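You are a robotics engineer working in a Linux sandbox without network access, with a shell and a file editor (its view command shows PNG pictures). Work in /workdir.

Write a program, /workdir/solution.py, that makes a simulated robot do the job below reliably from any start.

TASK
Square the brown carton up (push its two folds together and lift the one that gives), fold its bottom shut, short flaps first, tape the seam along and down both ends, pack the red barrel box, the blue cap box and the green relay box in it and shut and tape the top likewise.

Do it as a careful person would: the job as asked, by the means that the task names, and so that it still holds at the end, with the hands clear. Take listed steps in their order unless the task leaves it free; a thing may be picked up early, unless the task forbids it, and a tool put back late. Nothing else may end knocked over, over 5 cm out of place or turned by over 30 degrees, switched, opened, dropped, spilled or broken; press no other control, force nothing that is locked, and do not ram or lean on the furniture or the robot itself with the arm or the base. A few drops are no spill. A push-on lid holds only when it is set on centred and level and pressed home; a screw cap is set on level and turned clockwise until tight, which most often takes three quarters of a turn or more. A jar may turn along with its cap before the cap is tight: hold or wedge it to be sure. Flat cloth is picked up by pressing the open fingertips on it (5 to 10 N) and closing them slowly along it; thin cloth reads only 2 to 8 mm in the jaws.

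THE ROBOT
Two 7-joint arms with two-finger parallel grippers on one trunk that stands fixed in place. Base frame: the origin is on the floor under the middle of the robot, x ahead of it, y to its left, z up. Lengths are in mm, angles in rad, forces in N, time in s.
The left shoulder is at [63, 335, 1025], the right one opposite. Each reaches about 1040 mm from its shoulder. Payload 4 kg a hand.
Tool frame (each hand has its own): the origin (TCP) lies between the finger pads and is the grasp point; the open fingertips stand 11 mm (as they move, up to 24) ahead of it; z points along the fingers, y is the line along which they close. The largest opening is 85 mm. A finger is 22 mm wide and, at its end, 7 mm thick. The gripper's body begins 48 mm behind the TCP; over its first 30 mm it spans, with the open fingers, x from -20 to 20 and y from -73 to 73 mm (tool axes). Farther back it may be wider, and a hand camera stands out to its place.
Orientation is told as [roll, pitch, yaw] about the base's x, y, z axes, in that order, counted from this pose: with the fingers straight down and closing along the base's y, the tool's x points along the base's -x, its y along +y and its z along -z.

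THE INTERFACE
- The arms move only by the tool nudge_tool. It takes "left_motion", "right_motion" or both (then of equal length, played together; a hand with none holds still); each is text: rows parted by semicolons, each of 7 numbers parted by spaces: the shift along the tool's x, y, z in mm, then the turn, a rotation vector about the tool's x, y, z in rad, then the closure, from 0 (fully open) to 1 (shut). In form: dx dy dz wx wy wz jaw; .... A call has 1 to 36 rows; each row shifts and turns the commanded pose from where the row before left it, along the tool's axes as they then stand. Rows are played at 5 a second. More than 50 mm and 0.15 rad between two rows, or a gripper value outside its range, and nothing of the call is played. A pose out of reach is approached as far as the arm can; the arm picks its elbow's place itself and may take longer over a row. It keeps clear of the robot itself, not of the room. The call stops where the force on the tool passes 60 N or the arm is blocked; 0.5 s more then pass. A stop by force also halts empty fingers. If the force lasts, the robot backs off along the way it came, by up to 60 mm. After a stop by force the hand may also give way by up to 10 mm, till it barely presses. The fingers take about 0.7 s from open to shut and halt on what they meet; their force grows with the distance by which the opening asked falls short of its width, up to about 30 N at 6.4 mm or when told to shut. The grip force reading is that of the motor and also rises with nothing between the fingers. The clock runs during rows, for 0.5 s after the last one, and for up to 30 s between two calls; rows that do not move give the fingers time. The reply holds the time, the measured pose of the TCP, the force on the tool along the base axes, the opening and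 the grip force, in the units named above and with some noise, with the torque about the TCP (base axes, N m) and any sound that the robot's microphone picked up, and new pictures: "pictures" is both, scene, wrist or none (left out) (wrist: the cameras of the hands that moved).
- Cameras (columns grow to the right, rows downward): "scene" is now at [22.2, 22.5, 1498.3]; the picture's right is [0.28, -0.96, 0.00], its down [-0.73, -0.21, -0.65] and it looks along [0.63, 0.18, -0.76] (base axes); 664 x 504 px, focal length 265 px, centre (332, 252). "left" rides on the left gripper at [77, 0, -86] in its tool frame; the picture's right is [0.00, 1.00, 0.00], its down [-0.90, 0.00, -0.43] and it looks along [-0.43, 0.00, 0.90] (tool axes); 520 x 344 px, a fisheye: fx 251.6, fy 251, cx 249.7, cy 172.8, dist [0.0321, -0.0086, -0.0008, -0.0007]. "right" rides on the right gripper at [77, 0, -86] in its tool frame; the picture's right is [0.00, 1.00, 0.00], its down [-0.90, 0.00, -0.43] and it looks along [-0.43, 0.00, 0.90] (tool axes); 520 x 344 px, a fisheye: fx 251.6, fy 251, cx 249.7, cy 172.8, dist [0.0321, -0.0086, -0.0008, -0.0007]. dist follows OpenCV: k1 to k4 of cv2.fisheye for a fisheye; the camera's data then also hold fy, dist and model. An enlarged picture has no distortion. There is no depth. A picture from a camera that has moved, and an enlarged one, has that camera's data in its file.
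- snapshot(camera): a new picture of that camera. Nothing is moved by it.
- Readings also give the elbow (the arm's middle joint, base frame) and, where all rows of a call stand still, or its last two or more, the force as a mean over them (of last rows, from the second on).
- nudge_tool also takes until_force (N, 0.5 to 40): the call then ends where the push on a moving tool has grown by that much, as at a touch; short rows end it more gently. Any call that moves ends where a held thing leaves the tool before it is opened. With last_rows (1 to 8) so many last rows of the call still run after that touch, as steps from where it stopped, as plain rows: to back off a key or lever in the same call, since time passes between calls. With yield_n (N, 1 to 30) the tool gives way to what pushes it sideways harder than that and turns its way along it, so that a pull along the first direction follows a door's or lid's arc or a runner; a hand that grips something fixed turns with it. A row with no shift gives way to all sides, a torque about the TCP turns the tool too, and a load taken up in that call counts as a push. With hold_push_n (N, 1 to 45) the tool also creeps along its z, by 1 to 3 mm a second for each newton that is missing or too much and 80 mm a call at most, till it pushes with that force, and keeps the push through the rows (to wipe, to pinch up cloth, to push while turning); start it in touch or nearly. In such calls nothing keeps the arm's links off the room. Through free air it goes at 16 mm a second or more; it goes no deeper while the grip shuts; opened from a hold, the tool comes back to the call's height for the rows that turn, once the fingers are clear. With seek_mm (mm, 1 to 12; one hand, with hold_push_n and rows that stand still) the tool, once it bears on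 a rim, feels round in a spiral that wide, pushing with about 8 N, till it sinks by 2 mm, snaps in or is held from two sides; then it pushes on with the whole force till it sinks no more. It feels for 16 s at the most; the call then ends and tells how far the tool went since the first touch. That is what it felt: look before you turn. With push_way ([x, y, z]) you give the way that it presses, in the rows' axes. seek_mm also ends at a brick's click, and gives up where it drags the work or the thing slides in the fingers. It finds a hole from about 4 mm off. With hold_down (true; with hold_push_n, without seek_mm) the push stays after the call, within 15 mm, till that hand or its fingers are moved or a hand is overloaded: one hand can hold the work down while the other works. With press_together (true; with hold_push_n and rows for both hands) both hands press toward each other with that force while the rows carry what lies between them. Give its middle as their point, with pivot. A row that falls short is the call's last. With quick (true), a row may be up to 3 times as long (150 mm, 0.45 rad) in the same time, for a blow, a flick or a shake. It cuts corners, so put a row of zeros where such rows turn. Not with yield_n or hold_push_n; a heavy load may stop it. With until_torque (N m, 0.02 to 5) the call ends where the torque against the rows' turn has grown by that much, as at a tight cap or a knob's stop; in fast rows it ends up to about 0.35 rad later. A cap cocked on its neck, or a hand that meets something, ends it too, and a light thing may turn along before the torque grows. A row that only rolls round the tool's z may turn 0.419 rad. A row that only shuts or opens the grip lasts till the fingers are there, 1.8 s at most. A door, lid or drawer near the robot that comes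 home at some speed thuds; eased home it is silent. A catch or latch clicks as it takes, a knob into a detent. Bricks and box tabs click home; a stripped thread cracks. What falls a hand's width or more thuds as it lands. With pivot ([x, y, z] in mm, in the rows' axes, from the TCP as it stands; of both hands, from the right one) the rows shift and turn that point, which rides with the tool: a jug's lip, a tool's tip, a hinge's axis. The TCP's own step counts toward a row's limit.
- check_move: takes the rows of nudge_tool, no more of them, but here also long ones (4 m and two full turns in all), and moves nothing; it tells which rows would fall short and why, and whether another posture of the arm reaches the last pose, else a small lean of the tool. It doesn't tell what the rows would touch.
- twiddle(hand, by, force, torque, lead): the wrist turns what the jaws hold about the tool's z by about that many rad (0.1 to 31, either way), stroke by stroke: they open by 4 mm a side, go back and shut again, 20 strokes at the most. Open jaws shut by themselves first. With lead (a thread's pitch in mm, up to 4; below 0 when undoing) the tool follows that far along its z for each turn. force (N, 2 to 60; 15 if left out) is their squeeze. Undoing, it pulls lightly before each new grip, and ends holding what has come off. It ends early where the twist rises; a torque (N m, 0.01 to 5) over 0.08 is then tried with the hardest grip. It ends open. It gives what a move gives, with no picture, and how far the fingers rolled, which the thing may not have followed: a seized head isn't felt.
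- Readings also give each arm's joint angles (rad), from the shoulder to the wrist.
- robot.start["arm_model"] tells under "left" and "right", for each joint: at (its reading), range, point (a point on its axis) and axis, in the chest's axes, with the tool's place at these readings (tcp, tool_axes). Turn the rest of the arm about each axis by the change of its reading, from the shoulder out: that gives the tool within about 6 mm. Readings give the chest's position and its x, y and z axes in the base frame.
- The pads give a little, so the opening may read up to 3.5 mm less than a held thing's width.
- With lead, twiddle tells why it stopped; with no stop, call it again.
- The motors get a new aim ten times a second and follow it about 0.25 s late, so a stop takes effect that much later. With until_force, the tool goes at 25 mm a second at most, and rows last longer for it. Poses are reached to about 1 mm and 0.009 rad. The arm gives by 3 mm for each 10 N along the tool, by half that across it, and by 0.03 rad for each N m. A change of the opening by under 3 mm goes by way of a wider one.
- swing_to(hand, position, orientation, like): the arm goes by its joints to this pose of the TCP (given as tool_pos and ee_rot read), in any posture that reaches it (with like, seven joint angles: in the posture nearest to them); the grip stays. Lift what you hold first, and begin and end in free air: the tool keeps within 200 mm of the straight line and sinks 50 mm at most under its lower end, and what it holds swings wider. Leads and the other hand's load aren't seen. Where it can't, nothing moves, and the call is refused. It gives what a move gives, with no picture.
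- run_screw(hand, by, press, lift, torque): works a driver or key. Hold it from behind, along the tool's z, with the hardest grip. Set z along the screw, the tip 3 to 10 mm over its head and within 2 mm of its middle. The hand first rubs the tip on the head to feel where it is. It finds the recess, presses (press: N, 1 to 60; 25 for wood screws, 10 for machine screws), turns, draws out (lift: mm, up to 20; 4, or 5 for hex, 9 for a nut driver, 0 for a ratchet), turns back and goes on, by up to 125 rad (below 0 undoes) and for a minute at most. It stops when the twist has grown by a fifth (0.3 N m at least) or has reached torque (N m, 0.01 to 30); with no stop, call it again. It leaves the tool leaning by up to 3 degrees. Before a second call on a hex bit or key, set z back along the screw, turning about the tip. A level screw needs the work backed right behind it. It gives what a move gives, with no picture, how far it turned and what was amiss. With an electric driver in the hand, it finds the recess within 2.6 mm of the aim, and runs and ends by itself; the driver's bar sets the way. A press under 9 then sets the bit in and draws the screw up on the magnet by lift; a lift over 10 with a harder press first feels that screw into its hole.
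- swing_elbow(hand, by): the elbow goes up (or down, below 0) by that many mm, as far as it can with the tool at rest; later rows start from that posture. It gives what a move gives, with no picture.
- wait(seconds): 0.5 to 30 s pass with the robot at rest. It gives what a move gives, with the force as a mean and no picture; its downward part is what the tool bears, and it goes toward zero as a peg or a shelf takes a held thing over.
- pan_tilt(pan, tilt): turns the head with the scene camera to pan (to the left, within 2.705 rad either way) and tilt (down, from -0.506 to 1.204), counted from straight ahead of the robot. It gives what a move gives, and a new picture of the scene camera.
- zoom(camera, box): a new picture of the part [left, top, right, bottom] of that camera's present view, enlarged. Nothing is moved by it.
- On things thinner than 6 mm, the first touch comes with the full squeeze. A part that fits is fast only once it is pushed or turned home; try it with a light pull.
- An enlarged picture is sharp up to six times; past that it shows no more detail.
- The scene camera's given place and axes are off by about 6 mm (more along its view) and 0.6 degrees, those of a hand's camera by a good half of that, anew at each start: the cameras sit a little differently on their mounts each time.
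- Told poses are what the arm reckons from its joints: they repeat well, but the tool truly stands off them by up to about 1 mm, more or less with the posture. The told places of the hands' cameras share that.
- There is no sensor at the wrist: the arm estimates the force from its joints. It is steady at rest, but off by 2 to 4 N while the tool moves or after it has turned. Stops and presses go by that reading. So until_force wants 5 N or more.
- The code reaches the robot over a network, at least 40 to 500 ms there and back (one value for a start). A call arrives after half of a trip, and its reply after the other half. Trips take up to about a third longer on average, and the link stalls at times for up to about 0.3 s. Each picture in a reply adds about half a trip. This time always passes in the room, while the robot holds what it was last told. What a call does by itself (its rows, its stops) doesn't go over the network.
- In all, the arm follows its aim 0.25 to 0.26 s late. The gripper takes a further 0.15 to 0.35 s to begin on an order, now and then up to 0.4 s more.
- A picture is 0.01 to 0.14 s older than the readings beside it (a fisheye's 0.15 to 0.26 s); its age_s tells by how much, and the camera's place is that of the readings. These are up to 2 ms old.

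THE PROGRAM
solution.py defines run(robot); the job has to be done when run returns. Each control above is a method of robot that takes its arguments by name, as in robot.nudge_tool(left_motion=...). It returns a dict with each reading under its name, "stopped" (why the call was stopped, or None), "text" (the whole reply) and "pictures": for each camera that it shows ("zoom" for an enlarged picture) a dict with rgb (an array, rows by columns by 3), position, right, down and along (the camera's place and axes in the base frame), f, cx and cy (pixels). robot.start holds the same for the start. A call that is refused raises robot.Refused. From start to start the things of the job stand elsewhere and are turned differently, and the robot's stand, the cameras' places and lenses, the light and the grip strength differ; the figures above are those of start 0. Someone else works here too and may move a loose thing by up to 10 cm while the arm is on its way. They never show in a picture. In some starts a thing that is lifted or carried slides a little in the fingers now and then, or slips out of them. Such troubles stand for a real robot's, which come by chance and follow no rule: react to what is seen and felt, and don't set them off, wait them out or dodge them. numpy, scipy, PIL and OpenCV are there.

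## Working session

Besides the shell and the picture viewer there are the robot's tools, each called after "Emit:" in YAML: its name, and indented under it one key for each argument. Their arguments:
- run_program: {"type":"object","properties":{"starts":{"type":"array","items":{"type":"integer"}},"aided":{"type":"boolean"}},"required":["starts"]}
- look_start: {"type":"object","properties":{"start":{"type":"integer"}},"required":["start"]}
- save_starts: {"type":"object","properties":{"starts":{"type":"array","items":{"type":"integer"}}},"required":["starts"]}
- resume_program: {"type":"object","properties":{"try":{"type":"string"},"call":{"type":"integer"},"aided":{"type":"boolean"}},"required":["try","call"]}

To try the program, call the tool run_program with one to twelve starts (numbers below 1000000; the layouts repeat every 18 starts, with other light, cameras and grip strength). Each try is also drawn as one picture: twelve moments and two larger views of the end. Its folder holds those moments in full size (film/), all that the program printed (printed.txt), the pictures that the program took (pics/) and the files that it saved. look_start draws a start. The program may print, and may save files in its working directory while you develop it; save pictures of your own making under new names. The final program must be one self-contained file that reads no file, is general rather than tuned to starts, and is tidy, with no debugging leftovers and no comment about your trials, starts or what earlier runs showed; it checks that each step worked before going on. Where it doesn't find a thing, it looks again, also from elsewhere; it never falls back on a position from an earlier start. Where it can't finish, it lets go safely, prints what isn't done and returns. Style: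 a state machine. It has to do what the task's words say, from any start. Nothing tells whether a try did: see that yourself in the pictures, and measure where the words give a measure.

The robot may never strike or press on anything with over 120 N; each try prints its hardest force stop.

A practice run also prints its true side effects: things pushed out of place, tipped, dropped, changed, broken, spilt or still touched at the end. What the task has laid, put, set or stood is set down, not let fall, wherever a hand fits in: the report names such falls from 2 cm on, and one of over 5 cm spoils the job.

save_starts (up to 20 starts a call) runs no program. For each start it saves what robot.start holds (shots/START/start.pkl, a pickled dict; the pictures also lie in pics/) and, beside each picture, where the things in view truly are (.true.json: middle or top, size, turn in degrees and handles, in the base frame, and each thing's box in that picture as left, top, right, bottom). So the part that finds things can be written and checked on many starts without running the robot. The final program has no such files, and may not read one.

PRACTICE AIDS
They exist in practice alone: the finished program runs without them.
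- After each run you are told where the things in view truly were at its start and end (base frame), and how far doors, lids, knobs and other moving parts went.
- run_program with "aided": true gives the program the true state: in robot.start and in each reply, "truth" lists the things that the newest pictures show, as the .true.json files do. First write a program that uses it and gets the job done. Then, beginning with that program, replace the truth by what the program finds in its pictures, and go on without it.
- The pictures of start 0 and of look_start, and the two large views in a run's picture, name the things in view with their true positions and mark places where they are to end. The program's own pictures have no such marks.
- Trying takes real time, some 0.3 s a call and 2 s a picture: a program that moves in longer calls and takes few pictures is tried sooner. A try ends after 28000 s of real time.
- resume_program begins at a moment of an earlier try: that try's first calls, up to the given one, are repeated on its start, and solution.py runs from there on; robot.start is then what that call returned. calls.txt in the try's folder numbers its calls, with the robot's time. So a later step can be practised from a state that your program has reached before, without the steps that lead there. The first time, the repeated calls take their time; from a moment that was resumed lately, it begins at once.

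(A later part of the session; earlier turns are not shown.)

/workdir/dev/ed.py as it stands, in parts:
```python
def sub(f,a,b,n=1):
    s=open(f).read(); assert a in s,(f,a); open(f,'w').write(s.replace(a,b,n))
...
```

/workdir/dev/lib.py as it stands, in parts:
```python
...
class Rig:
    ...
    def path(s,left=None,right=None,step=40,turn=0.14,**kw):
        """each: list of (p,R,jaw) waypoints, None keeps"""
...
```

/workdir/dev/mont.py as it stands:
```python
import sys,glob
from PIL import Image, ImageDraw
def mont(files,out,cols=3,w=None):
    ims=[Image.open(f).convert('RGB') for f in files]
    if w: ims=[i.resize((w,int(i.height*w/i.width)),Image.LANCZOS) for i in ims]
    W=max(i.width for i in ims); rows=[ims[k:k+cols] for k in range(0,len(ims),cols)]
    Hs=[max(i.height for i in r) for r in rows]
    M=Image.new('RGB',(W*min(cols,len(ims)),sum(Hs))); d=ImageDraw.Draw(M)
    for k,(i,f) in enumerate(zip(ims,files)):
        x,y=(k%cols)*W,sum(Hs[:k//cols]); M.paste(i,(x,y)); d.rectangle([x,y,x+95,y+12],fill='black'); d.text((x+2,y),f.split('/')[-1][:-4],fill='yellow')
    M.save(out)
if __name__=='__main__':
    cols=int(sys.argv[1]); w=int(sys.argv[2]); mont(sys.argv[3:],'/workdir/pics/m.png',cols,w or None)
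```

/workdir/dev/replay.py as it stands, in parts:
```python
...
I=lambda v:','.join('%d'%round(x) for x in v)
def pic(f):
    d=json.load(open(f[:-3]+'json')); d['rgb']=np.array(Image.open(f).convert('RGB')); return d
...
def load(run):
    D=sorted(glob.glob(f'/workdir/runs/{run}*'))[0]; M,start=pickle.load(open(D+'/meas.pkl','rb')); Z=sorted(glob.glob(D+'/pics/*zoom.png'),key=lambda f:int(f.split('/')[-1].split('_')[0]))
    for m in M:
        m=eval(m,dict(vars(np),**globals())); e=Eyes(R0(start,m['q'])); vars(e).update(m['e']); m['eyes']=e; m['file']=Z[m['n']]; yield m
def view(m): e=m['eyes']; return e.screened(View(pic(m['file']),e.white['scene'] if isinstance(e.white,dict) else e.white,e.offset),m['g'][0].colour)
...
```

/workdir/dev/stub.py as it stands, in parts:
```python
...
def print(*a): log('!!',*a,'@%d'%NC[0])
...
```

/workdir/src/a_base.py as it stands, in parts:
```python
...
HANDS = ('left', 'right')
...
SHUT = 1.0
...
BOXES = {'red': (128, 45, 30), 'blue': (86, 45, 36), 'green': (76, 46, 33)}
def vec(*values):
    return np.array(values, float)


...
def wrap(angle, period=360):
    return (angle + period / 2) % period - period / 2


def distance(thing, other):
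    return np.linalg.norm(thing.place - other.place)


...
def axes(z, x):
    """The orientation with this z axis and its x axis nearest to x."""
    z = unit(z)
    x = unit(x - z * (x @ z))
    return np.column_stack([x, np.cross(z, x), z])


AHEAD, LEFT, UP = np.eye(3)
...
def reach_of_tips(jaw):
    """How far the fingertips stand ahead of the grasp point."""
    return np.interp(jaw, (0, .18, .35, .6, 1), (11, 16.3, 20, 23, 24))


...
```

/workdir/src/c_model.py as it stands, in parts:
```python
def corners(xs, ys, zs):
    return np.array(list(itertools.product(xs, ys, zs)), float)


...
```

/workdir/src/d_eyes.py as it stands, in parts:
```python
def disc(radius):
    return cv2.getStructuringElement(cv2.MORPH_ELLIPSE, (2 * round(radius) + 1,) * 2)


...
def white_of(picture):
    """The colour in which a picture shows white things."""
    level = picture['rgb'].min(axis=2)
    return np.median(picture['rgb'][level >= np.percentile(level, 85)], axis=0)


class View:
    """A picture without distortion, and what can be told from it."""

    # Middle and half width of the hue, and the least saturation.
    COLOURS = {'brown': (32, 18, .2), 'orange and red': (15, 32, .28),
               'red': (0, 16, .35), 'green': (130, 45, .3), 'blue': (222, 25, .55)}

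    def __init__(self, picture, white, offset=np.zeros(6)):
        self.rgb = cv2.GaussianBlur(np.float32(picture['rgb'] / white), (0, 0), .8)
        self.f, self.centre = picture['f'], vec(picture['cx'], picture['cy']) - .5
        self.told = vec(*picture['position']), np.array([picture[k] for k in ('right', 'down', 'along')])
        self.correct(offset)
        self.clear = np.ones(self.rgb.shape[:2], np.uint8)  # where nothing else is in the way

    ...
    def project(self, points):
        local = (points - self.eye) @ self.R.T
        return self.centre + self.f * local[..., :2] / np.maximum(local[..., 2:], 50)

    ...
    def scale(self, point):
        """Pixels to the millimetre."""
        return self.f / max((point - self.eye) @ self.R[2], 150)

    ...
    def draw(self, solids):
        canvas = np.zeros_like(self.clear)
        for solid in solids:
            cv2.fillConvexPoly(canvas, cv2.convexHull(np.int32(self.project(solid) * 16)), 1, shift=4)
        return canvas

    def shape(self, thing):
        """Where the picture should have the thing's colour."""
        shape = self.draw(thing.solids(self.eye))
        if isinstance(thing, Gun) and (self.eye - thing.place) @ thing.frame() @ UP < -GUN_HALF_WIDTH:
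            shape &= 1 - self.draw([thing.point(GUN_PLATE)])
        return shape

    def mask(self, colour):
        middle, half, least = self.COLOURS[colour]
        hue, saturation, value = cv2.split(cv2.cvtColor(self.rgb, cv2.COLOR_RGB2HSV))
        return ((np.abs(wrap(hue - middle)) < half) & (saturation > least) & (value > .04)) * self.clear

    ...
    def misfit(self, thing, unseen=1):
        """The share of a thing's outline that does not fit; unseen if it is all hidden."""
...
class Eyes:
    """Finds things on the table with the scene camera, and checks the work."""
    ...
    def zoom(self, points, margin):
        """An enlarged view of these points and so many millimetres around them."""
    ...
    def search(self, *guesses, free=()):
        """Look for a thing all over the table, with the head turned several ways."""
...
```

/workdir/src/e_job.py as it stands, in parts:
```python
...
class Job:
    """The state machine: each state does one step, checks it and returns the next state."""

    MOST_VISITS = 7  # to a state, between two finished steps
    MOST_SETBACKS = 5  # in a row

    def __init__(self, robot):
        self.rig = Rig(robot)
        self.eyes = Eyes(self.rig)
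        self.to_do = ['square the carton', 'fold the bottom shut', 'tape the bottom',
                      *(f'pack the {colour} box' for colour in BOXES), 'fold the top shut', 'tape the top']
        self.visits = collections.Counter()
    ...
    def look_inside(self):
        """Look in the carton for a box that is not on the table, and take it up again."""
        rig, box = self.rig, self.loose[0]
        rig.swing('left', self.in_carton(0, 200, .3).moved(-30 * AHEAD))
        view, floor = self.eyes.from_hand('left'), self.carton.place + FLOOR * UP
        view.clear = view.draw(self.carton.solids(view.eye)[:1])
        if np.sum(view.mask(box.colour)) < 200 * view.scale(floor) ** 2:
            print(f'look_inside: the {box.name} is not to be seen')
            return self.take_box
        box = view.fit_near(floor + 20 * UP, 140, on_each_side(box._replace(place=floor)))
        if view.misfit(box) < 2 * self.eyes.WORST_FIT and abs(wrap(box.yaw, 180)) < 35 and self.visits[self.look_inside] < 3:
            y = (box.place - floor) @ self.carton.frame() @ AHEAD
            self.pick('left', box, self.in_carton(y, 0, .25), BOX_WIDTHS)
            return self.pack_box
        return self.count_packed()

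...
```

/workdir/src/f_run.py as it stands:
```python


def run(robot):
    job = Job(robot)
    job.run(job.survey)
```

View /workdir/pics/m.png

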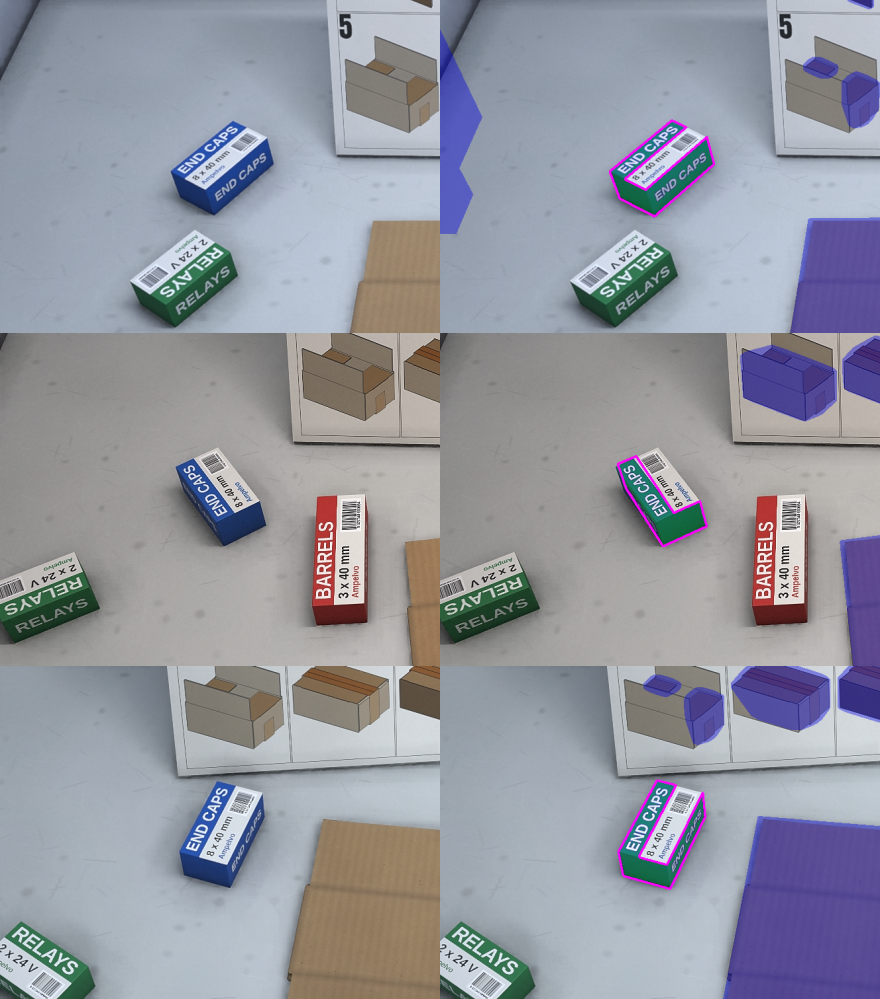

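```bash
cd /workdir && ls runs | sed 's/_.*//' | uniq -c | awk '$1>3' | tr '\n' ' '; cat > /tmp/b.py <<'E'
exec(open('/workdir/dev/replay.py').read())
import os
rows=[]
for D in sorted(glob.glob('/workdir/runs/057*')+glob.glob('/workdir/runs/062*')):
    run=os.path.basename(D)
    try: L=list(load(run))
    except Exception as e: print(run,e); continue
    best={}
    for m in L:
        if m['g'][0].colour in BOXES and m['who']=='measure' and m['t'] is not None and distance(m['t'],m['r'])<10:
            v=view(m); c=m['g'][0].colour
            if c=='blue':
                r=[]
                for s in (.55,.5,.45,.4,.35):
                    View.COLOURS['blue']=(222,25,s); r.append(v.misfit(m['r']))
                    if s in(.55,.45,.35): r.append(np.sum(v.mask('blue')*(cv2.dilate(v.shape(m['r']),disc(15))==0))/v.scale(m['r'].place)**2/1000)
            else: r=[v.misfit(m['r'])]
            best[c]=np.maximum(best.get(c,0),r)
    print(run,*[c+str(np.round(best[c],2)) for c in best])
E
python3 /tmp/b.py
```

```text
      8 027       6 047      12 051      12 057      12 062 057_start108 red[0.06] green[0.13] blue[0.17 0.   0.13 0.11 0.   0.1  0.08 0.  ]
057_start109 red[0.05] green[0.09] blue[0.11 0.   0.1  0.08 0.   0.07 0.06 0.  ]
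057_start110 red[0.05] green[0.07] blue[0.14 0.   0.11 0.1  0.   0.09 0.07 0.  ]
057_start111 red[0.1] green[0.16] blue[0.14 0.   0.11 0.09 0.   0.08 0.07 0.  ]
057_start112 red[0.05] green[0.13] blue[0.13 0.   0.09 0.09 0.   0.08 0.06 0.  ]
057_start113 red[0.06] green[0.16] blue[0.16 0.   0.12 0.09 0.   0.09 0.08 0.  ]
057_start115 red[0.06] green[0.12] blue[0.18 0.   0.14 0.13 0.   0.12 0.1  0.  ]
057_start118 red[0.1] green[0.07] blue[0.11 0.   0.09 0.08 0.   0.07 0.06 0.  ]
057_start119 red[0.05] green[0.09] blue[0.13 0.   0.12 0.11 0.   0.1  0.1  0.  ]
057_start122 red[0.13] green[0.08] blue[0.07 0.   0.06 0.06 0.   0.05 0.05 0.02]
057_start123 red[0.11] green[0.07] blue[0.13 0.   0.11 0.1  0.   0.1  0.13 0.  ]
057_start125 red[0.06] green[0.08] blue[0.08 0.   0.07 0.07 0.   0.06 0.05 0.02]
062_start200 red[0.06] blue[0.24 0.   0.17 0.12 0.   0.11 0.1  0.  ] green[0.11]
062_start201 red[0.12] blue[0.08 0.   0.08 0.07 0.   0.06 0.06 0.01] green[0.09]
062_start204 red[0.11] blue[0.11 0.   0.07 0.07 0.   0.06 0.06 0.  ] green[0.17]
062_start205 red[0.04] blue[0.12 0.   0.11 0.1  0.   0.09 0.08 0.  ] green[0.1]
062_start206 red[0.05] blue[0.13 0.   0.12 0.11 0.   0.1  0.08 0.  ] green[0.1]
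062_start207 red[0.04] blue[0.07 0.   0.06 0.06 0.   0.05 0.04 0.02] green[0.11]
062_start209 red[0.04] blue[0.1  0.   0.1  0.13 0.   0.13 0.13 0.01] green[0.07]
062_start210 red[0.05] blue[0.17 0.   0.15 0.14 0.   0.13 0.1  0.  ] green[0.17]
062_start211 red[0.13] blue[0.21 0.   0.13 0.13 0.   0.13 0.13 0.  ] green[0.08]
062_start212 red[0.14] blue[0.2  0.   0.11 0.11 0.   0.11 0.12 0.02] green[0.08]
062_start213 red[0.11] blue[0.14 0.   0.13 0.11 0.   0.11 0.13 0.  ] green[0.09]
062_start214 red[0.05] blue[0.11 0.   0.1  0.1  0.   0.12 0.12 0.  ] green[0.1]
```

```bash
cd /workdir && sed -i "s/'blue': (222, 25, .55)/'blue': (222, 25, .45)/" src/d_eyes.py && cat > /tmp/b.py <<'E'
exec(open('/workdir/dev/replay.py').read())
import os
for D in sorted(glob.glob('/workdir/runs/057*')+glob.glob('/workdir/runs/062*')):
    run=os.path.basename(D); L=list(load(run)); best={}; other={}
    for m in L:
        c=m['g'][0].colour
        if m['who']=='measure' and m['t'] is not None and distance(m['t'],m['r'])<10:
            if c=='green':
                v=view(m); r=[]
                for s in (.3,.26,.22):
                    View.COLOURS[c]=(130,45,s); r.append(v.misfit(m['r']))
                r.append(np.sum(v.mask(c)*(cv2.dilate(v.shape(m['r']),disc(15))==0))/v.scale(m['r'].place)**2/1000)
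                best[c]=np.maximum(best.get(c,0),r)
            elif c not in BOXES:
                k=getattr(m['r'],'stance','gun')[:3]; other[k]=max(other.get(k,0),round(m['m'],2))
    print(run[-3:],*[str(np.round(best[c],2)) for c in best],*['%s%.2f'%i for i in other.items()])
E
python3 /tmp/b.py; grep -H CAL runs/05[17]*/log.txt runs/062*/log.txt | cut -c1-90
```

```text
108 [0.13 0.12 0.1  0.  ] lyi0.09 gun0.12 inv0.08 on 0.10 upr0.09
109 [0.09 0.08 0.07 0.  ] lyi0.06 gun0.14 inv0.09 on 0.11 upr0.08
110 [0.07 0.06 0.05 0.  ] lyi0.11 gun0.12 inv0.07 on 0.07 upr0.09
111 [0.16 0.12 0.1  0.  ] lyi0.07 gun0.13 inv0.10 on 0.08 upr0.11
112 [0.13 0.11 0.1  0.  ] lyi0.07 gun0.13 inv0.08 on 0.07 upr0.09
113 [0.16 0.14 0.13 0.  ] lyi0.06 gun0.13 inv0.09 on 0.11 upr0.08
115 [0.12 0.11 0.09 0.  ] lyi0.10 gun0.13 inv0.10 on 0.11 upr0.09
118 [0.07 0.06 0.05 0.  ] lyi0.10 gun0.11 inv0.06 on 0.10 upr0.07
119 [0.09 0.08 0.07 0.  ] lyi0.08 gun0.12 inv0.09
122 [0.08 0.07 0.06 0.  ] lyi0.08 gun0.14 inv0.09 on 0.10 upr0.09
123 [0.07 0.07 0.06 0.01] lyi0.07 gun0.13 inv0.08 on 0.06 upr0.10
125 [0.08 0.08 0.07 0.  ] lyi0.08 gun0.12 inv0.08 on 0.06 upr0.09
200 [0.11 0.08 0.07 0.  ] lyi0.09 gun0.13 inv0.09 on 0.09 upr0.10
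201 [0.09 0.08 0.07 0.  ] lyi0.06 gun0.14 inv0.09 on 0.07 upr0.11
204 [0.17 0.13 0.1  0.  ] lyi0.06 gun0.13 inv0.10 on 0.08 upr0.12
205 [0.1  0.09 0.08 0.01] lyi0.07 gun0.13 inv0.08 on 0.08 upr0.06
206 [0.1  0.09 0.08 0.  ] lyi0.06 gun0.13 inv0.10 on 0.11 upr0.09
207 [0.11 0.1  0.08 0.  ] lyi0.09 gun0.12 inv0.07 on 0.05 upr0.09
209 [0.07 0.06 0.05 0.  ] lyi0.11 gun0.13 inv0.08 on 0.06 upr0.08
210 [0.17 0.13 0.12 0.  ] lyi0.08 gun0.11 inv0.08 on 0.06 upr0.08
211 [0.08 0.07 0.06 0.  ] lyi0.08 gun0.15 inv0.08 on 0.06 upr0.09
212 [0.08 0.07 0.07 0.01] lyi0.06 gun0.14 inv0.10 on 0.10 upr0.08
213 [0.09 0.07 0.07 0.  ] lyi0.07 gun0.13 inv0.09 on 0.07 upr0.09
214 [0.1  0.09 0.09 0.  ] lyi0.07 gun0.13 inv0.08 on 0.09 upr0.10
runs/051_start11/log.txt:  CAL 5 [-3.6  4.  -3.  -0.3  0.   0.1] edge 347.0
runs/051_start14/log.txt:  CAL 5 [-0.3 -2.7 16.3 -0.4  0.4 -0.2] edge 249.0
runs/051_start16/log.txt:  CAL 5 [-1.1  4.5  1.7  0.1  0.1  0.8] edge 348.0
runs/051_start5/log.txt:  CAL 5 [-5.7  0.4  4.3  0.5 -0.1  0.5] edge 298.0
runs/051_start8/log.txt:  CAL 5 [ 0.8  3.5  7.8 -0.3 -0.1 -0.4] edge 300.0
runs/057_start112/log.txt:  CAL 4 [-2.1 -1.3 -2.1  0.2  0.5 -0.4] edge 348.0
runs/057_start113/log.txt:  CAL 5 [-2.6  6.6 21.   0.1  0.5  0.5] edge 299.0
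runs/057_start115/log.txt:  CAL 5 [ -0.1   1.5 -10.5  -0.1  -0.1   0.3] edge 248.0
runs/057_start119/log.txt:  CAL 5 [ 0.3  3.8 -4.6  0.3 -0.5 -0.2] edge 348.0
runs/057_start122/log.txt:  CAL 5 [ 8.9  2.9 10.5 -0.2 -0.3  0.4] edge 250.0
runs/062_start201/log.txt:  CAL 4 [-0.8 -0.2 -1.4  0.6 -0.2  0.3] edge 348.0
runs/062_start205/log.txt:  CAL 5 [ 1.1  0.9 -1.7 -0.4 -0.2  0.1] edge 248.0
runs/062_start206/log.txt:  CAL 5 [-8.6  3.6  2.5 -0.  -0.1  0. ] edge 299.0
runs/062_start211/log.txt:  CAL 5 [ 4.7  0.3 -7.4  0.8  0.2  0.1] edge 347.0
runs/062_start212/log.txt:  CAL 5 [-0.7 -1.8  0.4  0.2  0.5 -0.4] edge 249.0
runs/062_start214/log.txt:  CAL 5 [-2.5  0.4 -1.1 -0.2  0.   0.2] edge 348.0
```

```bash
cd /workdir && sed -i "s/'green': (130, 45, .3)/'green': (130, 45, .25)/" src/d_eyes.py && for r in 057_start112 062_start201 062_start211; do ls runs/$r/pics | head -16 | tr '\n' ' '; echo; done; sed -n 1,30p runs/062_start201/calls.txt | cut -c1-60
```

```text
000_left.json 000_left.png 000_right.json 000_right.png 000_scene.json 000_scene.png 007_scene.json 007_scene.png 008_zoom.json 008_zoom.png 009_zoom.json 009_zoom.png 016_zoom.json 016_zoom.png 017_zoom.json 017_zoom.png 
000_left.json 000_left.png 000_right.json 000_right.png 000_scene.json 000_scene.png 007_scene.json 007_scene.png 008_zoom.json 008_zoom.png 009_zoom.json 009_zoom.png 015_zoom.json 015_zoom.png 016_zoom.json 016_zoom.png 
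000_left.json 000_left.png 000_right.json 000_right.png 000_scene.json 000_scene.png 007_scene.json 007_scene.png 008_zoom.json 008_zoom.png 009_zoom.json 009_zoom.png 015_zoom.json 015_zoom.png 016_zoom.json 016_zoom.png 
1 8.8 s swing_to
2 10.2 s nudge_tool
3 17.6 s swing_to
4 19.5 s nudge_tool
5 20.8 s pan_tilt
6 21.0 s zoom
7 21.5 s zoom
8 24.4 s swing_to
9 25.8 s nudge_tool
10 28.6 s swing_to
11 30.0 s nudge_tool
12 30.1 s zoom
13 30.3 s zoom
14 32.0 s swing_to
15 33.6 s swing_to
16 33.7 s zoom
17 33.9 s zoom
18 36.3 s swing_to
19 38.7 s swing_to
20 38.9 s zoom
21 39.0 s zoom
22 42.5 s swing_to
23 43.9 s nudge_tool
24 47.4 s swing_to
25 48.8 s nudge_tool
26 48.9 s zoom
27 50.1 s pan_tilt
28 50.3 s zoom
29 51.1 s zoom
30 51.5 s zoom
```

```bash
cd /workdir && python3 dev/mont.py 6 230 $(for r in 057_start112 062_start201 062_start211; do ls runs/$r/pics/*zoom.png | sed -n 3,8p; done)
```

```text
(no output)
```

View /workdir/pics/m.png

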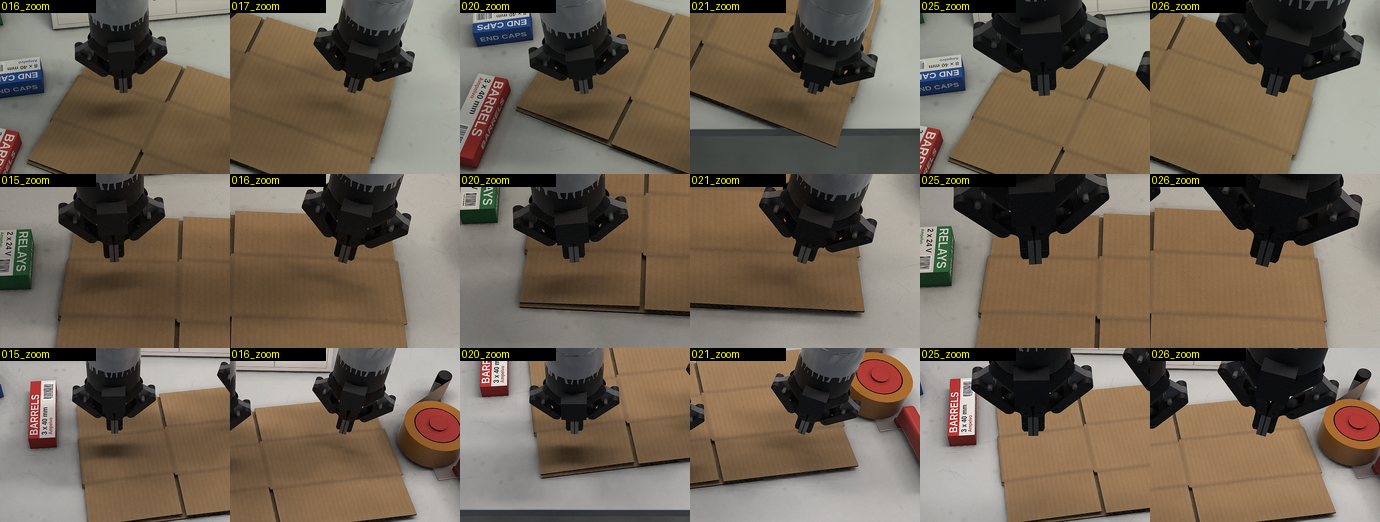

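```bash
cd /workdir && cat > /tmp/c.py <<'E'
exec(open('/workdir/dev/replay.py').read())
import os
def sightings(D):
    Z=sorted(glob.glob(D+'/pics/*zoom.png')); S=sorted(glob.glob(D+'/pics/*scene.png'))
    calls=[l.split() for l in open(D+'/calls.txt')]; zc=[int(c[0]) for c in calls if c[3]=='zoom']
    tr={int(l.split()[0]):l for l in open(D+'/trace.txt')}
    white=white_of(pic(S[1])); out=[]
    for k,n in enumerate(zc[:12]):
        l=tr[max(i for i in tr if i<n)]
        if not re.search(r' survey:9 ',l): continue
        hand=HANDS[len(out)%2]; p=vec(*re.search(hand[0]+r' p(\S+)',l).group(1).split(','))
        v=View(pic(Z[k]),white); R=axes(-UP,p-v.eye); out.append((v,p+reach_of_tips(SHUT)*R[:,2],R))
    return out
if __name__=='__main__':
  for D in sorted(glob.glob('/workdir/runs/057*')+glob.glob('/workdir/runs/062*')):
    r=[]
    for view,tip,R in sightings(D):
        pixel, scale = view.project(tip), view.scale(tip)
        fingers = corners((-10.5, 10.5), (-6, 6), (-40, -1)), corners((-7, 7), (-12.5, 12.5), (-60, -5))
        low, high = np.int32(pixel - vec(22, 16) * scale), np.int32(pixel + vec(22, 16) * scale)
        pattern = view.draw([tip + part @ R.T for part in fingers])[low[1]:high[1], low[0]:high[0]]
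        error, _, found, _ = cv2.minMaxLoc(cv2.matchTemplate(1 - view.mask('brown'), pattern, cv2.TM_SQDIFF))
        r.append('%.2f(%s)'%(error/pattern.size,I((found-low)/scale)))
    print(D[-3:],*r)
E
python3 /tmp/c.py
```

```text
108
109
110
111
112
113
115
118
119
122
123
125
200
201
204
205
206
207
209
210
211
212
213
214
```

```bash
cd /workdir && sed -n 5,12p runs/062_start201/trace.txt | cut -c1-60; sed -i 's/ survey:9 / survey:10 /' /tmp/c.py; python3 /tmp/c.py
```

```text
5 pan_til survey:4 t21 l p430,350,1090 q-5,14,0,156,0,144,6 
8 swing_t survey:10 t24 l p552,47,824 q52,83,0,134,0,98,-61 
9 nudge_t survey:10 t26 l p552,46,824 q52,83,0,134,0,98,-61 
10 swing_t survey:10 t29 l p552,46,824 q52,83,0,134,0,98,-61
11 nudge_t survey:10 t30 l p552,46,824 q52,83,0,134,0,98,-61
14 swing_t survey:10 t32 l p454,51,824 q62,67,1,169,-1,79,-7
15 swing_t survey:10 t34 l p455,51,824 q62,67,1,168,-1,79,-7
18 swing_t survey:10 t36 l p396,33,1024 q72,35,-1,149,0,130,
108 0.04(4,-6) 0.04(4,-6) 0.04(3,-6) 0.04(5,-4) 0.03(4,-6) 0.03(4,-5)
109 0.05(3,-3) 0.05(1,-3) 0.07(2,-4) 0.05(1,-3) 0.04(2,-2) 0.03(0,-2)
110 0.03(-6,0) 0.04(-4,-1) 0.03(-6,2) 0.04(-3,1) 0.02(-5,0) 0.02(-3,-2)
111 0.05(-2,4) 0.06(0,4) 0.07(-1,4) 0.05(0,3) 0.03(1,1) 0.04(0,2)
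112 0.09(10,-2) 0.11(9,-3) 0.06(10,-1) 0.10(10,-2) 0.03(8,0) 0.04(8,-2)
113 0.03(8,-8) 0.04(14,-6) 0.10(8,-5) 0.03(14,-2) 0.02(7,-7) 0.02(12,-6)
115 0.05(-2,-1) 0.05(-5,0) 0.11(0,-1) 0.05(-4,-1) 0.04(0,-2) 0.04(-4,-1)
118 0.04(3,1) 0.05(3,0) 0.03(3,2) 0.04(4,2) 0.03(4,2) 0.03(4,1)
119 0.06(-8,-9) 0.16(-9,-11) 0.05(-7,-8) 0.05(-9,-10) 0.03(-5,-7) 0.04(-7,-7)
122 0.03(-13,0) 0.04(-11,3) 0.15(-14,1) 0.07(-11,4) 0.02(-12,-1) 0.02(-9,1)
123 0.04(-4,11) 0.05(-7,10) 0.04(-4,10) 0.06(-6,9) 0.03(-5,9) 0.03(-7,8)
125 0.04(-6,-10) 0.04(-5,-11) 0.03(-6,-9) 0.04(-3,-11) 0.03(-5,-9) 0.03(-4,-10)
200 0.06(-2,-14) 0.05(-3,-11) 0.04(-3,-13) 0.05(-4,-10) 0.04(-1,-12) 0.04(-2,-10)
201 0.11(-2,-9) 0.19(-3,-8) 0.06(-2,-8) 0.05(-2,-8) 0.03(-1,-6) 0.03(-2,-5)
204 0.03(-4,-6) 0.04(-4,-6) 0.03(-3,-5) 0.04(-3,-5) 0.02(-2,-4) 0.03(-1,-4)
205 0.04(-3,4) 0.04(-4,5) 0.11(-3,5) 0.04(-4,4) 0.02(-2,3) 0.03(-3,3)
206 0.04(7,-3) 0.05(7,-3) 0.05(5,-3) 0.13(6,-3) 0.03(7,-4) 0.04(8,-3)
207 0.03(1,3) 0.04(0,2) 0.05(2,3) 0.04(2,2) 0.02(1,2) 0.02(0,2)
209 0.04(1,-8) 0.04(0,-10) 0.04(2,-7) 0.03(1,-9) 0.02(1,-6) 0.02(1,-8)
210 0.05(0,-4) 0.06(-2,-3) 0.07(1,-5) 0.06(-3,-4) 0.04(1,-3) 0.04(-1,-3)
211 0.09(-2,-13) 0.15(72,-6) 0.06(-2,-11) 0.05(-5,-12) 0.03(-4,-9) 0.04(-4,-9)
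212 0.05(8,-2) 0.04(9,-4) 0.15(9,-2) 0.06(9,-3) 0.03(6,-1) 0.03(6,-1)
213 0.04(-9,-6) 0.05(-10,-6) 0.04(-9,-5) 0.05(-8,-6) 0.03(-6,-5) 0.04(-6,-4)
214 0.03(3,2) 0.05(3,3) 0.05(2,2) 0.11(2,1) 0.02(2,2) 0.03(2,1)
```

```bash
cd /workdir && sed -e "s/cv2.matchTemplate(1 - view.mask('brown'), pattern/cv2.matchTemplate(np.uint8(warm < .25 * np.percentile(warm, 80)), pattern/" -e "s/^        fingers = /        warm = view.rgb[..., 0] - view.rgb[..., 2]\n        fingers = /" /tmp/c.py > /tmp/c2.py; sed -i "s#runs/057\*')+#runs/051*')+glob.glob('/workdir/runs/057*')+#" /tmp/c2.py; python3 /tmp/c2.py
```

```text
t10 0.02(-2,-12) 0.03(1,-13) 0.02(-1,-11) 0.02(1,-12) 0.02(-1,-9) 0.02(1,-11)
t11 0.04(5,1) 0.04(2,1) 0.04(4,1) 0.04(4,1) 0.03(5,-1) 0.03(3,-1)
t12 0.04(9,5) 0.04(6,4) 0.07(9,4) 0.03(6,2) 0.02(8,4) 0.03(5,2)
t13 0.03(-3,-2) 0.04(-6,-1) 0.07(-3,-3) 0.04(-7,-3) 0.03(-3,-2) 0.03(-6,-2)
t14 0.05(8,10) 0.02(12,10) 0.19(7,12) 0.06(12,12) 0.04(5,8) 0.02(10,9)
t15 0.04(0,-13) 0.05(-2,-14) 0.04(-1,-13) 0.05(-2,-15) 0.03(-1,-11) 0.03(-4,-12)
t16 0.04(3,-7) 0.04(2,-4) 0.04(2,-7) 0.10(0,-4) 0.02(2,-7) 0.03(2,-4)
t17 0.03(9,3) 0.03(7,2) 0.03(9,2) 0.03(8,2) 0.02(7,2) 0.02(6,2)
rt5 0.02(4,-7) 0.03(5,-6) 0.11(4,-7) 0.03(5,-4) 0.01(5,-5) 0.02(6,-3)
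rt6 0.03(-9,-5) 0.04(-10,-5) 0.03(-8,-5) 0.03(-9,-5) 0.02(-6,-4) 0.03(-8,-4)
rt8 0.03(-3,3) 0.05(0,0) 0.04(-4,2) 0.15(0,0) 0.02(-3,0) 0.04(0,-1)
rt9 0.02(6,10) 0.02(9,9) 0.07(6,11) 0.03(10,10) 0.01(4,9) 0.01(8,8)
108 0.03(4,-6) 0.03(4,-5) 0.04(3,-6) 0.03(5,-4) 0.02(4,-6) 0.02(4,-4)
109 0.04(3,-3) 0.04(1,-3) 0.06(3,-5) 0.04(1,-3) 0.03(2,-2) 0.03(-1,-2)
110 0.03(-6,0) 0.03(-4,-1) 0.03(-6,2) 0.03(-3,1) 0.02(-5,0) 0.02(-3,-2)
111 0.04(-2,4) 0.04(0,4) 0.06(-1,4) 0.04(0,4) 0.02(0,1) 0.03(0,2)
112 0.04(10,-1) 0.05(10,-2) 0.05(10,-1) 0.10(10,-2) 0.02(8,0) 0.03(8,-2)
113 0.02(9,-8) 0.03(14,-5) 0.10(8,-5) 0.03(14,-2) 0.01(7,-7) 0.02(12,-5)
115 0.04(-1,0) 0.04(-5,0) 0.12(0,-1) 0.04(-4,-1) 0.03(0,-2) 0.03(-4,-1)
118 0.03(3,1) 0.03(4,1) 0.02(3,2) 0.03(5,2) 0.02(4,2) 0.02(5,2)
119 0.03(-8,-8) 0.04(-9,-9) 0.04(-7,-8) 0.04(-9,-9) 0.02(-6,-7) 0.03(-7,-7)
122 0.02(-13,0) 0.03(-10,3) 0.15(-14,1) 0.08(-11,3) 0.02(-12,-1) 0.02(-9,1)
123 0.03(-4,12) 0.04(-7,10) 0.04(-4,10) 0.05(-6,9) 0.02(-6,9) 0.03(-7,8)
125 0.03(-6,-10) 0.03(-5,-11) 0.02(-6,-9) 0.03(-3,-11) 0.01(-5,-8) 0.02(-3,-9)
200 0.04(-2,-14) 0.04(-3,-11) 0.03(-4,-13) 0.04(-4,-10) 0.03(-1,-12) 0.03(-2,-9)
201 0.03(-3,-8) 0.04(-3,-8) 0.05(-2,-8) 0.04(-2,-7) 0.02(-1,-6) 0.03(-2,-5)
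204 0.02(-4,-6) 0.03(-3,-5) 0.03(-3,-5) 0.03(-2,-4) 0.02(-2,-4) 0.02(-1,-4)
205 0.03(-3,5) 0.03(-4,5) 0.12(-3,5) 0.03(-4,5) 0.02(-2,3) 0.02(-3,3)
206 0.03(6,-3) 0.04(7,-3) 0.05(5,-3) 0.13(6,-3) 0.02(7,-4) 0.03(8,-3)
207 0.02(1,3) 0.03(0,2) 0.05(2,3) 0.03(1,2) 0.02(1,2) 0.02(0,2)
209 0.03(1,-8) 0.03(1,-10) 0.03(2,-6) 0.03(1,-9) 0.02(1,-6) 0.02(1,-8)
210 0.04(0,-3) 0.04(-2,-3) 0.07(1,-5) 0.04(-2,-4) 0.03(1,-3) 0.03(-1,-2)
211 0.03(-2,-12) 0.04(-4,-12) 0.06(-2,-11) 0.04(-5,-11) 0.02(-4,-9) 0.03(-4,-9)
212 0.04(8,-1) 0.03(9,-3) 0.16(9,-2) 0.06(9,-3) 0.03(6,-1) 0.02(7,-1)
213 0.03(-9,-6) 0.04(-10,-6) 0.03(-9,-5) 0.05(-9,-6) 0.02(-7,-4) 0.03(-7,-4)
214 0.02(3,2) 0.04(3,3) 0.04(3,2) 0.11(2,1) 0.02(3,2) 0.03(2,2)
```

```bash
cd /workdir && python3 - <<'E'
exec(open('dev/ed.py').read())
sub(E,"""        error, _, found, _ = cv2.minMaxLoc(cv2.matchTemplate(1 - view.mask('brown'), pattern, cv2.TM_SQDIFF))
        if error < .1 * pattern.size""","""        warmth = view.rgb[..., 0] - view.rgb[..., 2]
        grey = np.uint8(warmth < .25 * np.percentile(warmth, 80))
        error, _, found, _ = cv2.minMaxLoc(cv2.matchTemplate(grey, pattern, cv2.TM_SQDIFF))
        if error < .14 * pattern.size""")
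sub(J,"MOST_VISITS = 7 ","MOST_VISITS = 10 ")
sub(J,"""        if view.misfit(box) < 2 * self.eyes.WORST_FIT and abs(wrap(box.yaw, 180)) < 35 and self.visits[self.look_inside] < 3:
""","""        graspable = view.misfit(box) < 2 * Eyes.WORST_FIT and abs(wrap(box.yaw, 180)) < 35
        if graspable and self.visits[self.look_inside] < 3:
""")
E
cat > dev/final.sh <<'E'
#!/bin/bash
cd /workdir; cat src/a_base.py src/b_rig.py src/c_model.py src/d_eyes.py src/e_job.py src/f_run.py > solution.py
python3 - <<'PY'
import ast,re,collections
s=open('solution.py').read(); t=ast.parse(s); exec(s,{})
w=collections.Counter(re.findall(r'[A-Za-z_]\w*',s)); names=set()
for n in ast.walk(t):
    if isinstance(n,(ast.FunctionDef,ast.ClassDef)): names.add(n.name)
    elif isinstance(n,ast.Name) and isinstance(n.ctx,ast.Store): names.add(n.id)
    elif isinstance(n,ast.Attribute) and isinstance(n.ctx,ast.Store): names.add(n.attr)
    elif isinstance(n,ast.alias): names.add(n.asname or n.name)
print('unused',[n for n in names if w[n]<2],'longest',max(map(len,s.splitlines())),'lines',s.count('\n'))
for f in ast.walk(t):
    if isinstance(f,ast.FunctionDef):
        st={n.id for n in ast.walk(f) if isinstance(n,ast.Name) and isinstance(n.ctx,ast.Store)}; ld={n.id for n in ast.walk(f) if isinstance(n,ast.Name) and isinstance(n.ctx,ast.Load)}
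        if st-ld-{'_'}: print(f.name,st-ld-{'_'})
PY
E
chmod +x dev/final.sh; dev/final.sh
```

```text
unused [] longest 120 lines 1467
```

Emit:
run_program:
  starts: [1008,1009,1010,1011,1012,1013,1014,1015,1016,1017,1018,1019]

```text
start 1008: the program ran to its end; ended at 1244 s after 470 calls; force stops 0; side effects: none; picture: runs/063_start1008/film.png
truly, at the start (base frame, mm): brown carton middle [595.0, 85.0, 742.0], turned -90.0 degrees; red barrel box middle [557.0, 268.0, 755.0], turned 126.0 degrees; brown carton inside top [553.0, 85.0, 818.0], turned -90.0 degrees; blue cap box middle [609.0, 408.0, 758.0], turned -42.0 degrees; green relay box middle [746.0, 320.0, 756.0], turned -67.0 degrees; brown carton back bottom flap middle [509.0, -65.0, 751.0], turned to 0.0 degrees (shut 90.0, open 0.0); brown carton back wall middle [595.0, -65.0, 751.0], turned to 178.0 degrees (shut 90.0, open 0.0); brown carton front bottom flap middle [509.0, 85.0, 742.0], turned to 0.0 degrees (shut 90.0, open 0.0); brown carton left bottom flap middle [513.0, 120.0, 748.0], turned to 0.0 degrees (shut 90.0, open 0.0); brown carton back top flap middle [681.0, -65.0, 751.0], turned to 0.0 degrees (shut 90.0, open 0.0); brown carton left wall middle [595.0, 120.0, 748.0], turned to 2.0 degrees (shut 90.0, open 0.0); brown carton front top flap middle [681.0, 85.0, 742.0], turned to 0.0 degrees (shut 90.0, open 0.0); brown carton left top flap middle [677.0, 120.0, 748.0], turned to 0.0 degrees (shut 90.0, open 0.0); red tape gun middle [609.0, -331.0, 769.0], turned 10.0 degrees
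truly, at the end (base frame, mm): brown carton middle [524.0, 32.0, 790.0], turned -2.0 degrees; red barrel box middle [448.0, -40.0, 762.0], turned -90.0 degrees; brown carton inside top [522.0, -44.0, 748.0], turned -2.0 degrees; blue cap box middle [605.0, -44.0, 765.0], turned -92.0 degrees; green relay box middle [526.0, -45.0, 760.0], turned 88.0 degrees; brown carton back top flap middle [527.0, -83.0, 838.0], turned to 90.2 degrees (shut 90.0, open 0.0); red tape gun middle [615.0, -329.0, 769.0], turned 10.0 degrees; brown carton back wall middle [526.0, -121.0, 790.0], turned to 92.5 degrees (shut 90.0, open 0.0); brown carton left top flap middle [452.0, -41.0, 834.0], turned to 90.0 degrees (shut 90.0, open 0.0); brown carton right top flap middle [599.0, -48.0, 834.0], turned to 90.0 degrees (shut 90.0, open 0.0); brown carton left wall middle [413.0, -42.0, 790.0], turned to 87.5 degrees (shut 90.0, open 0.0); wide-bore barrel middle [600.0, -560.0, 752.0], turned -90.0 degrees; brown carton front top flap middle [523.0, -6.0, 838.0], turned to 90.3 degrees (shut 90.0, open 0.0)
truly, parts that move: brown carton back bottom flap turns from 90 (shut) to 0 (open) degrees: 0 at the start, -1.5 to 90.3 on the way, 90 at the end; brown carton back wall turns from 90 (shut) to 0 (open) degrees: 178 at the start, 45 to 178 on the way, 92.5 at the end; brown carton front bottom flap turns from 90 (shut) to 0 (open) degrees: 0 at the start, -1.5 to 90.4 on the way, 90 at the end; brown carton left bottom flap turns from 90 (shut) to 0 (open) degrees: 0 at the start, -0.5 to 148.7 on the way, 89.7 at the end; brown carton back top flap turns from 90 (shut) to 0 (open) degrees: 0 at the start, -1.4 to 90.3 on the way, 90.2 at the end; brown carton left wall turns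 from 90 (shut) to 0 (open) degrees: 2 at the start, 2 to 135 on the way, 87.5 at the end; brown carton front top flap turns from 90 (shut) to 0 (open) degrees: 0 at the start, -2.8 to 90.3 on the way, 90.3 at the end; brown carton left top flap turns from 90 (shut) to 0 (open) degrees: 0 at the start, 0 to 125.4 on the way, 90 at the end

start 1009: the program ran to its end; ended at 1005 s after 438 calls; force stops 0; side effects: none; picture: runs/063_start1009/film.png
truly, at the start (base frame, mm): brown carton middle [529.0, 109.0, 742.0], turned -77.0 degrees; red barrel box middle [394.0, 294.0, 755.0], turned 75.0 degrees; brown carton inside top [488.0, 100.0, 818.0], turned -77.0 degrees; blue cap box middle [565.0, 398.0, 758.0], turned -170.0 degrees; green relay box middle [695.0, 322.0, 756.0], turned 142.0 degrees; brown carton back bottom flap middle [478.0, -56.0, 751.0], turned to 0.0 degrees (shut 90.0, open 0.0); brown carton front bottom flap middle [445.0, 90.0, 742.0], turned to 0.0 degrees (shut 90.0, open 0.0); brown carton left bottom flap middle [441.0, 125.0, 748.0], turned to 0.0 degrees (shut 90.0, open 0.0); brown carton back wall middle [562.0, -37.0, 751.0], turned to 178.0 degrees (shut 90.0, open 0.0); brown carton left wall middle [521.0, 143.0, 748.0], turned to 2.0 degrees (shut 90.0, open 0.0); brown carton back top flap middle [647.0, -18.0, 751.0], turned to 0.0 degrees (shut 90.0, open 0.0); brown carton front top flap middle [613.0, 128.0, 742.0], turned to 0.0 degrees (shut 90.0, open 0.0); brown carton left top flap middle [602.0, 161.0, 748.0], turned to 0.0 degrees (shut 90.0, open 0.0)
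truly, at the end (base frame, mm): brown carton middle [446.0, 75.0, 853.0], turned -91.0 degrees; red barrel box middle [394.0, 294.0, 755.0], turned 75.0 degrees; brown carton inside top [403.0, -1.0, 857.0], turned -91.0 degrees; blue cap box middle [565.0, 398.0, 758.0], turned -170.0 degrees; green relay box middle [695.0, 322.0, 756.0], turned 142.0 degrees; red tape gun middle [510.0, -379.0, 769.0], turned 10.0 degrees; brown carton back wall middle [444.0, -78.0, 854.0], turned to 92.5 degrees (shut 90.0, open 0.0); brown carton left wall middle [445.0, 3.0, 965.0], turned to 87.5 degrees (shut 90.0, open 0.0); brown carton back top flap middle [530.0, -79.0, 854.0], turned to 1.5 degrees (shut 90.0, open 0.0); brown carton front top flap middle [532.0, 73.0, 853.0], turned to 1.3 degrees (shut 90.0, open 0.0); brown carton left top flap middle [527.0, 2.0, 965.0], turned to 0.7 degrees (shut 90.0, open 0.0); brown carton left bottom flap middle [400.0, 4.0, 927.0], turned to 89.8 degrees (shut 90.0, open 0.0); brown carton front bottom flap middle [397.0, 38.0, 855.0], turned to 90.1 degrees (shut 90.0, open 0.0); brown carton back bottom flap middle [396.0, -39.0, 852.0], turned to 89.6 degrees (shut 90.0, open 0.0); wide-bore barrel middle [500.0, -610.0, 752.0], turned -90.0 degrees
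truly, parts that move: brown carton back bottom flap turns from 90 (shut) to 0 (open) degrees: 0 at the start, -0.1 to 90.3 on the way, 89.6 at the end; brown carton front bottom flap turns from 90 (shut) to 0 (open) degrees: 0 at the start, 0 to 90.3 on the way, 90.1 at the end; brown carton left bottom flap turns from 90 (shut) to 0 (open) degrees: 0 at the start, -0.7 to 149.7 on the way, 89.8 at the end; brown carton back wall turns from 90 (shut) to 0 (open) degrees: 178 at the start, 46.1 to 178 on the way, 92.5 at the end; brown carton left wall turns from 90 (shut) to 0 (open) degrees: 2 at the start, 2 to 133.9 on the way, 87.5 at the end; brown carton back top flap turns from 90 (shut) to 0 (open) degrees: 0 at the start, -0.3 to 4.1 on the way, 1.5 at the end; brown carton front top flap turns from 90 (shut) to 0 (open) degrees: 0 at the start, -2.2 to 2.4 on the way, 1.3 at the end; brown carton left top flap turns from 90 (shut) to 0 (open) degrees: 0 at the start, 0 to 0.7 on the way, 0.7 at the end
tape: the tape gun has slid in the fingers
inspect_tape: the bottom is not wholly taped
Not done: pack the red box, pack the blue box, pack the green box, fold the top shut, tape the top

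start 1010: the program ran to its end; ended at 1210 s after 469 calls; force stops 0; side effects: none; picture: runs/063_start1010/film.png
truly, at the start (base frame, mm): brown carton middle [609.0, 67.0, 742.0], turned -90.0 degrees; red barrel box middle [492.0, 369.0, 755.0], turned 170.0 degrees; brown carton inside top [566.0, 67.0, 818.0], turned -90.0 degrees; blue cap box middle [788.0, 323.0, 758.0], turned -32.0 degrees; green relay box middle [647.0, 330.0, 756.0], turned 145.0 degrees; brown carton back bottom flap middle [521.0, -83.0, 751.0], turned to 0.0 degrees (shut 90.0, open 0.0); brown carton back wall middle [607.0, -83.0, 751.0], turned to 178.0 degrees (shut 90.0, open 0.0); brown carton back top flap middle [694.0, -84.0, 751.0], turned to 0.0 degrees (shut 90.0, open 0.0); brown carton front bottom flap middle [522.0, 67.0, 742.0], turned to 0.0 degrees (shut 90.0, open 0.0); brown carton left bottom flap middle [526.0, 102.0, 748.0], turned to 0.0 degrees (shut 90.0, open 0.0); brown carton left wall middle [609.0, 102.0, 748.0], turned to 2.0 degrees (shut 90.0, open 0.0); red tape gun middle [609.0, -331.0, 769.0], turned 10.0 degrees; brown carton front top flap middle [695.0, 66.0, 742.0], turned to 0.0 degrees (shut 90.0, open 0.0); brown carton left top flap middle [691.0, 101.0, 748.0], turned to 0.0 degrees (shut 90.0, open 0.0); leaflet middle [919.0, 10.0, 873.0], turned -90.0 degrees
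truly, at the end (base frame, mm): brown carton middle [524.0, 31.0, 790.0], turned -2.0 degrees; red barrel box middle [446.0, -43.0, 762.0], turned 90.0 degrees; brown carton inside top [522.0, -45.0, 748.0], turned -2.0 degrees; blue cap box middle [604.0, -47.0, 765.0], turned -93.0 degrees; green relay box middle [525.0, -46.0, 760.0], turned 88.0 degrees; brown carton back top flap middle [526.0, -84.0, 838.0], turned to 90.2 degrees (shut 90.0, open 0.0); red tape gun middle [614.0, -331.0, 769.0], turned 9.0 degrees; brown carton back wall middle [525.0, -122.0, 790.0], turned to 92.3 degrees (shut 90.0, open 0.0); brown carton left top flap middle [451.0, -42.0, 834.0], turned to 90.0 degrees (shut 90.0, open 0.0); brown carton right top flap middle [598.0, -50.0, 834.0], turned to 90.0 degrees (shut 90.0, open 0.0); brown carton left wall middle [413.0, -42.0, 790.0], turned to 87.7 degrees (shut 90.0, open 0.0); wide-bore barrel middle [600.0, -560.0, 752.0], turned -90.0 degrees; brown carton front top flap middle [523.0, -7.0, 838.0], turned to 90.3 degrees (shut 90.0, open 0.0); brown carton back bottom flap middle [526.0, -84.0, 742.0], turned to 90.0 degrees (shut 90.0, open 0.0)
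truly, parts that move: brown carton back bottom flap turns from 90 (shut) to 0 (open) degrees: 0 at the start, -0.3 to 90.3 on the way, 90 at the end; brown carton back wall turns from 90 (shut) to 0 (open) degrees: 178 at the start, 45.2 to 178 on the way, 92.3 at the end; brown carton back top flap turns from 90 (shut) to 0 (open) degrees: 0 at the start, -1.2 to 90.3 on the way, 90.2 at the end; brown carton front bottom flap turns from 90 (shut) to 0 (open) degrees: 0 at the start, 0 to 90.4 on the way, 90 at the end; brown carton left bottom flap turns from 90 (shut) to 0 (open) degrees: 0 at the start, -0.2 to 150.3 on the way, 89.7 at the end; brown carton left wall turns from 90 (shut) to 0 (open) degrees: 2 at the start, 2 to 134.9 on the way, 87.7 at the end; brown carton front top flap turns from 90 (shut) to 0 (open) degrees: 0 at the start, -1.8 to 90.3 on the way, 90.3 at the end; brown carton left top flap turns from 90 (shut) to 0 (open) degrees: 0 at the start, 0 to 125.8 on the way, 90 at the end

start 1011: the program ran to its end; ended at 1120 s after 480 calls; force stops 0; side effects: none; picture: runs/063_start1011/film.png
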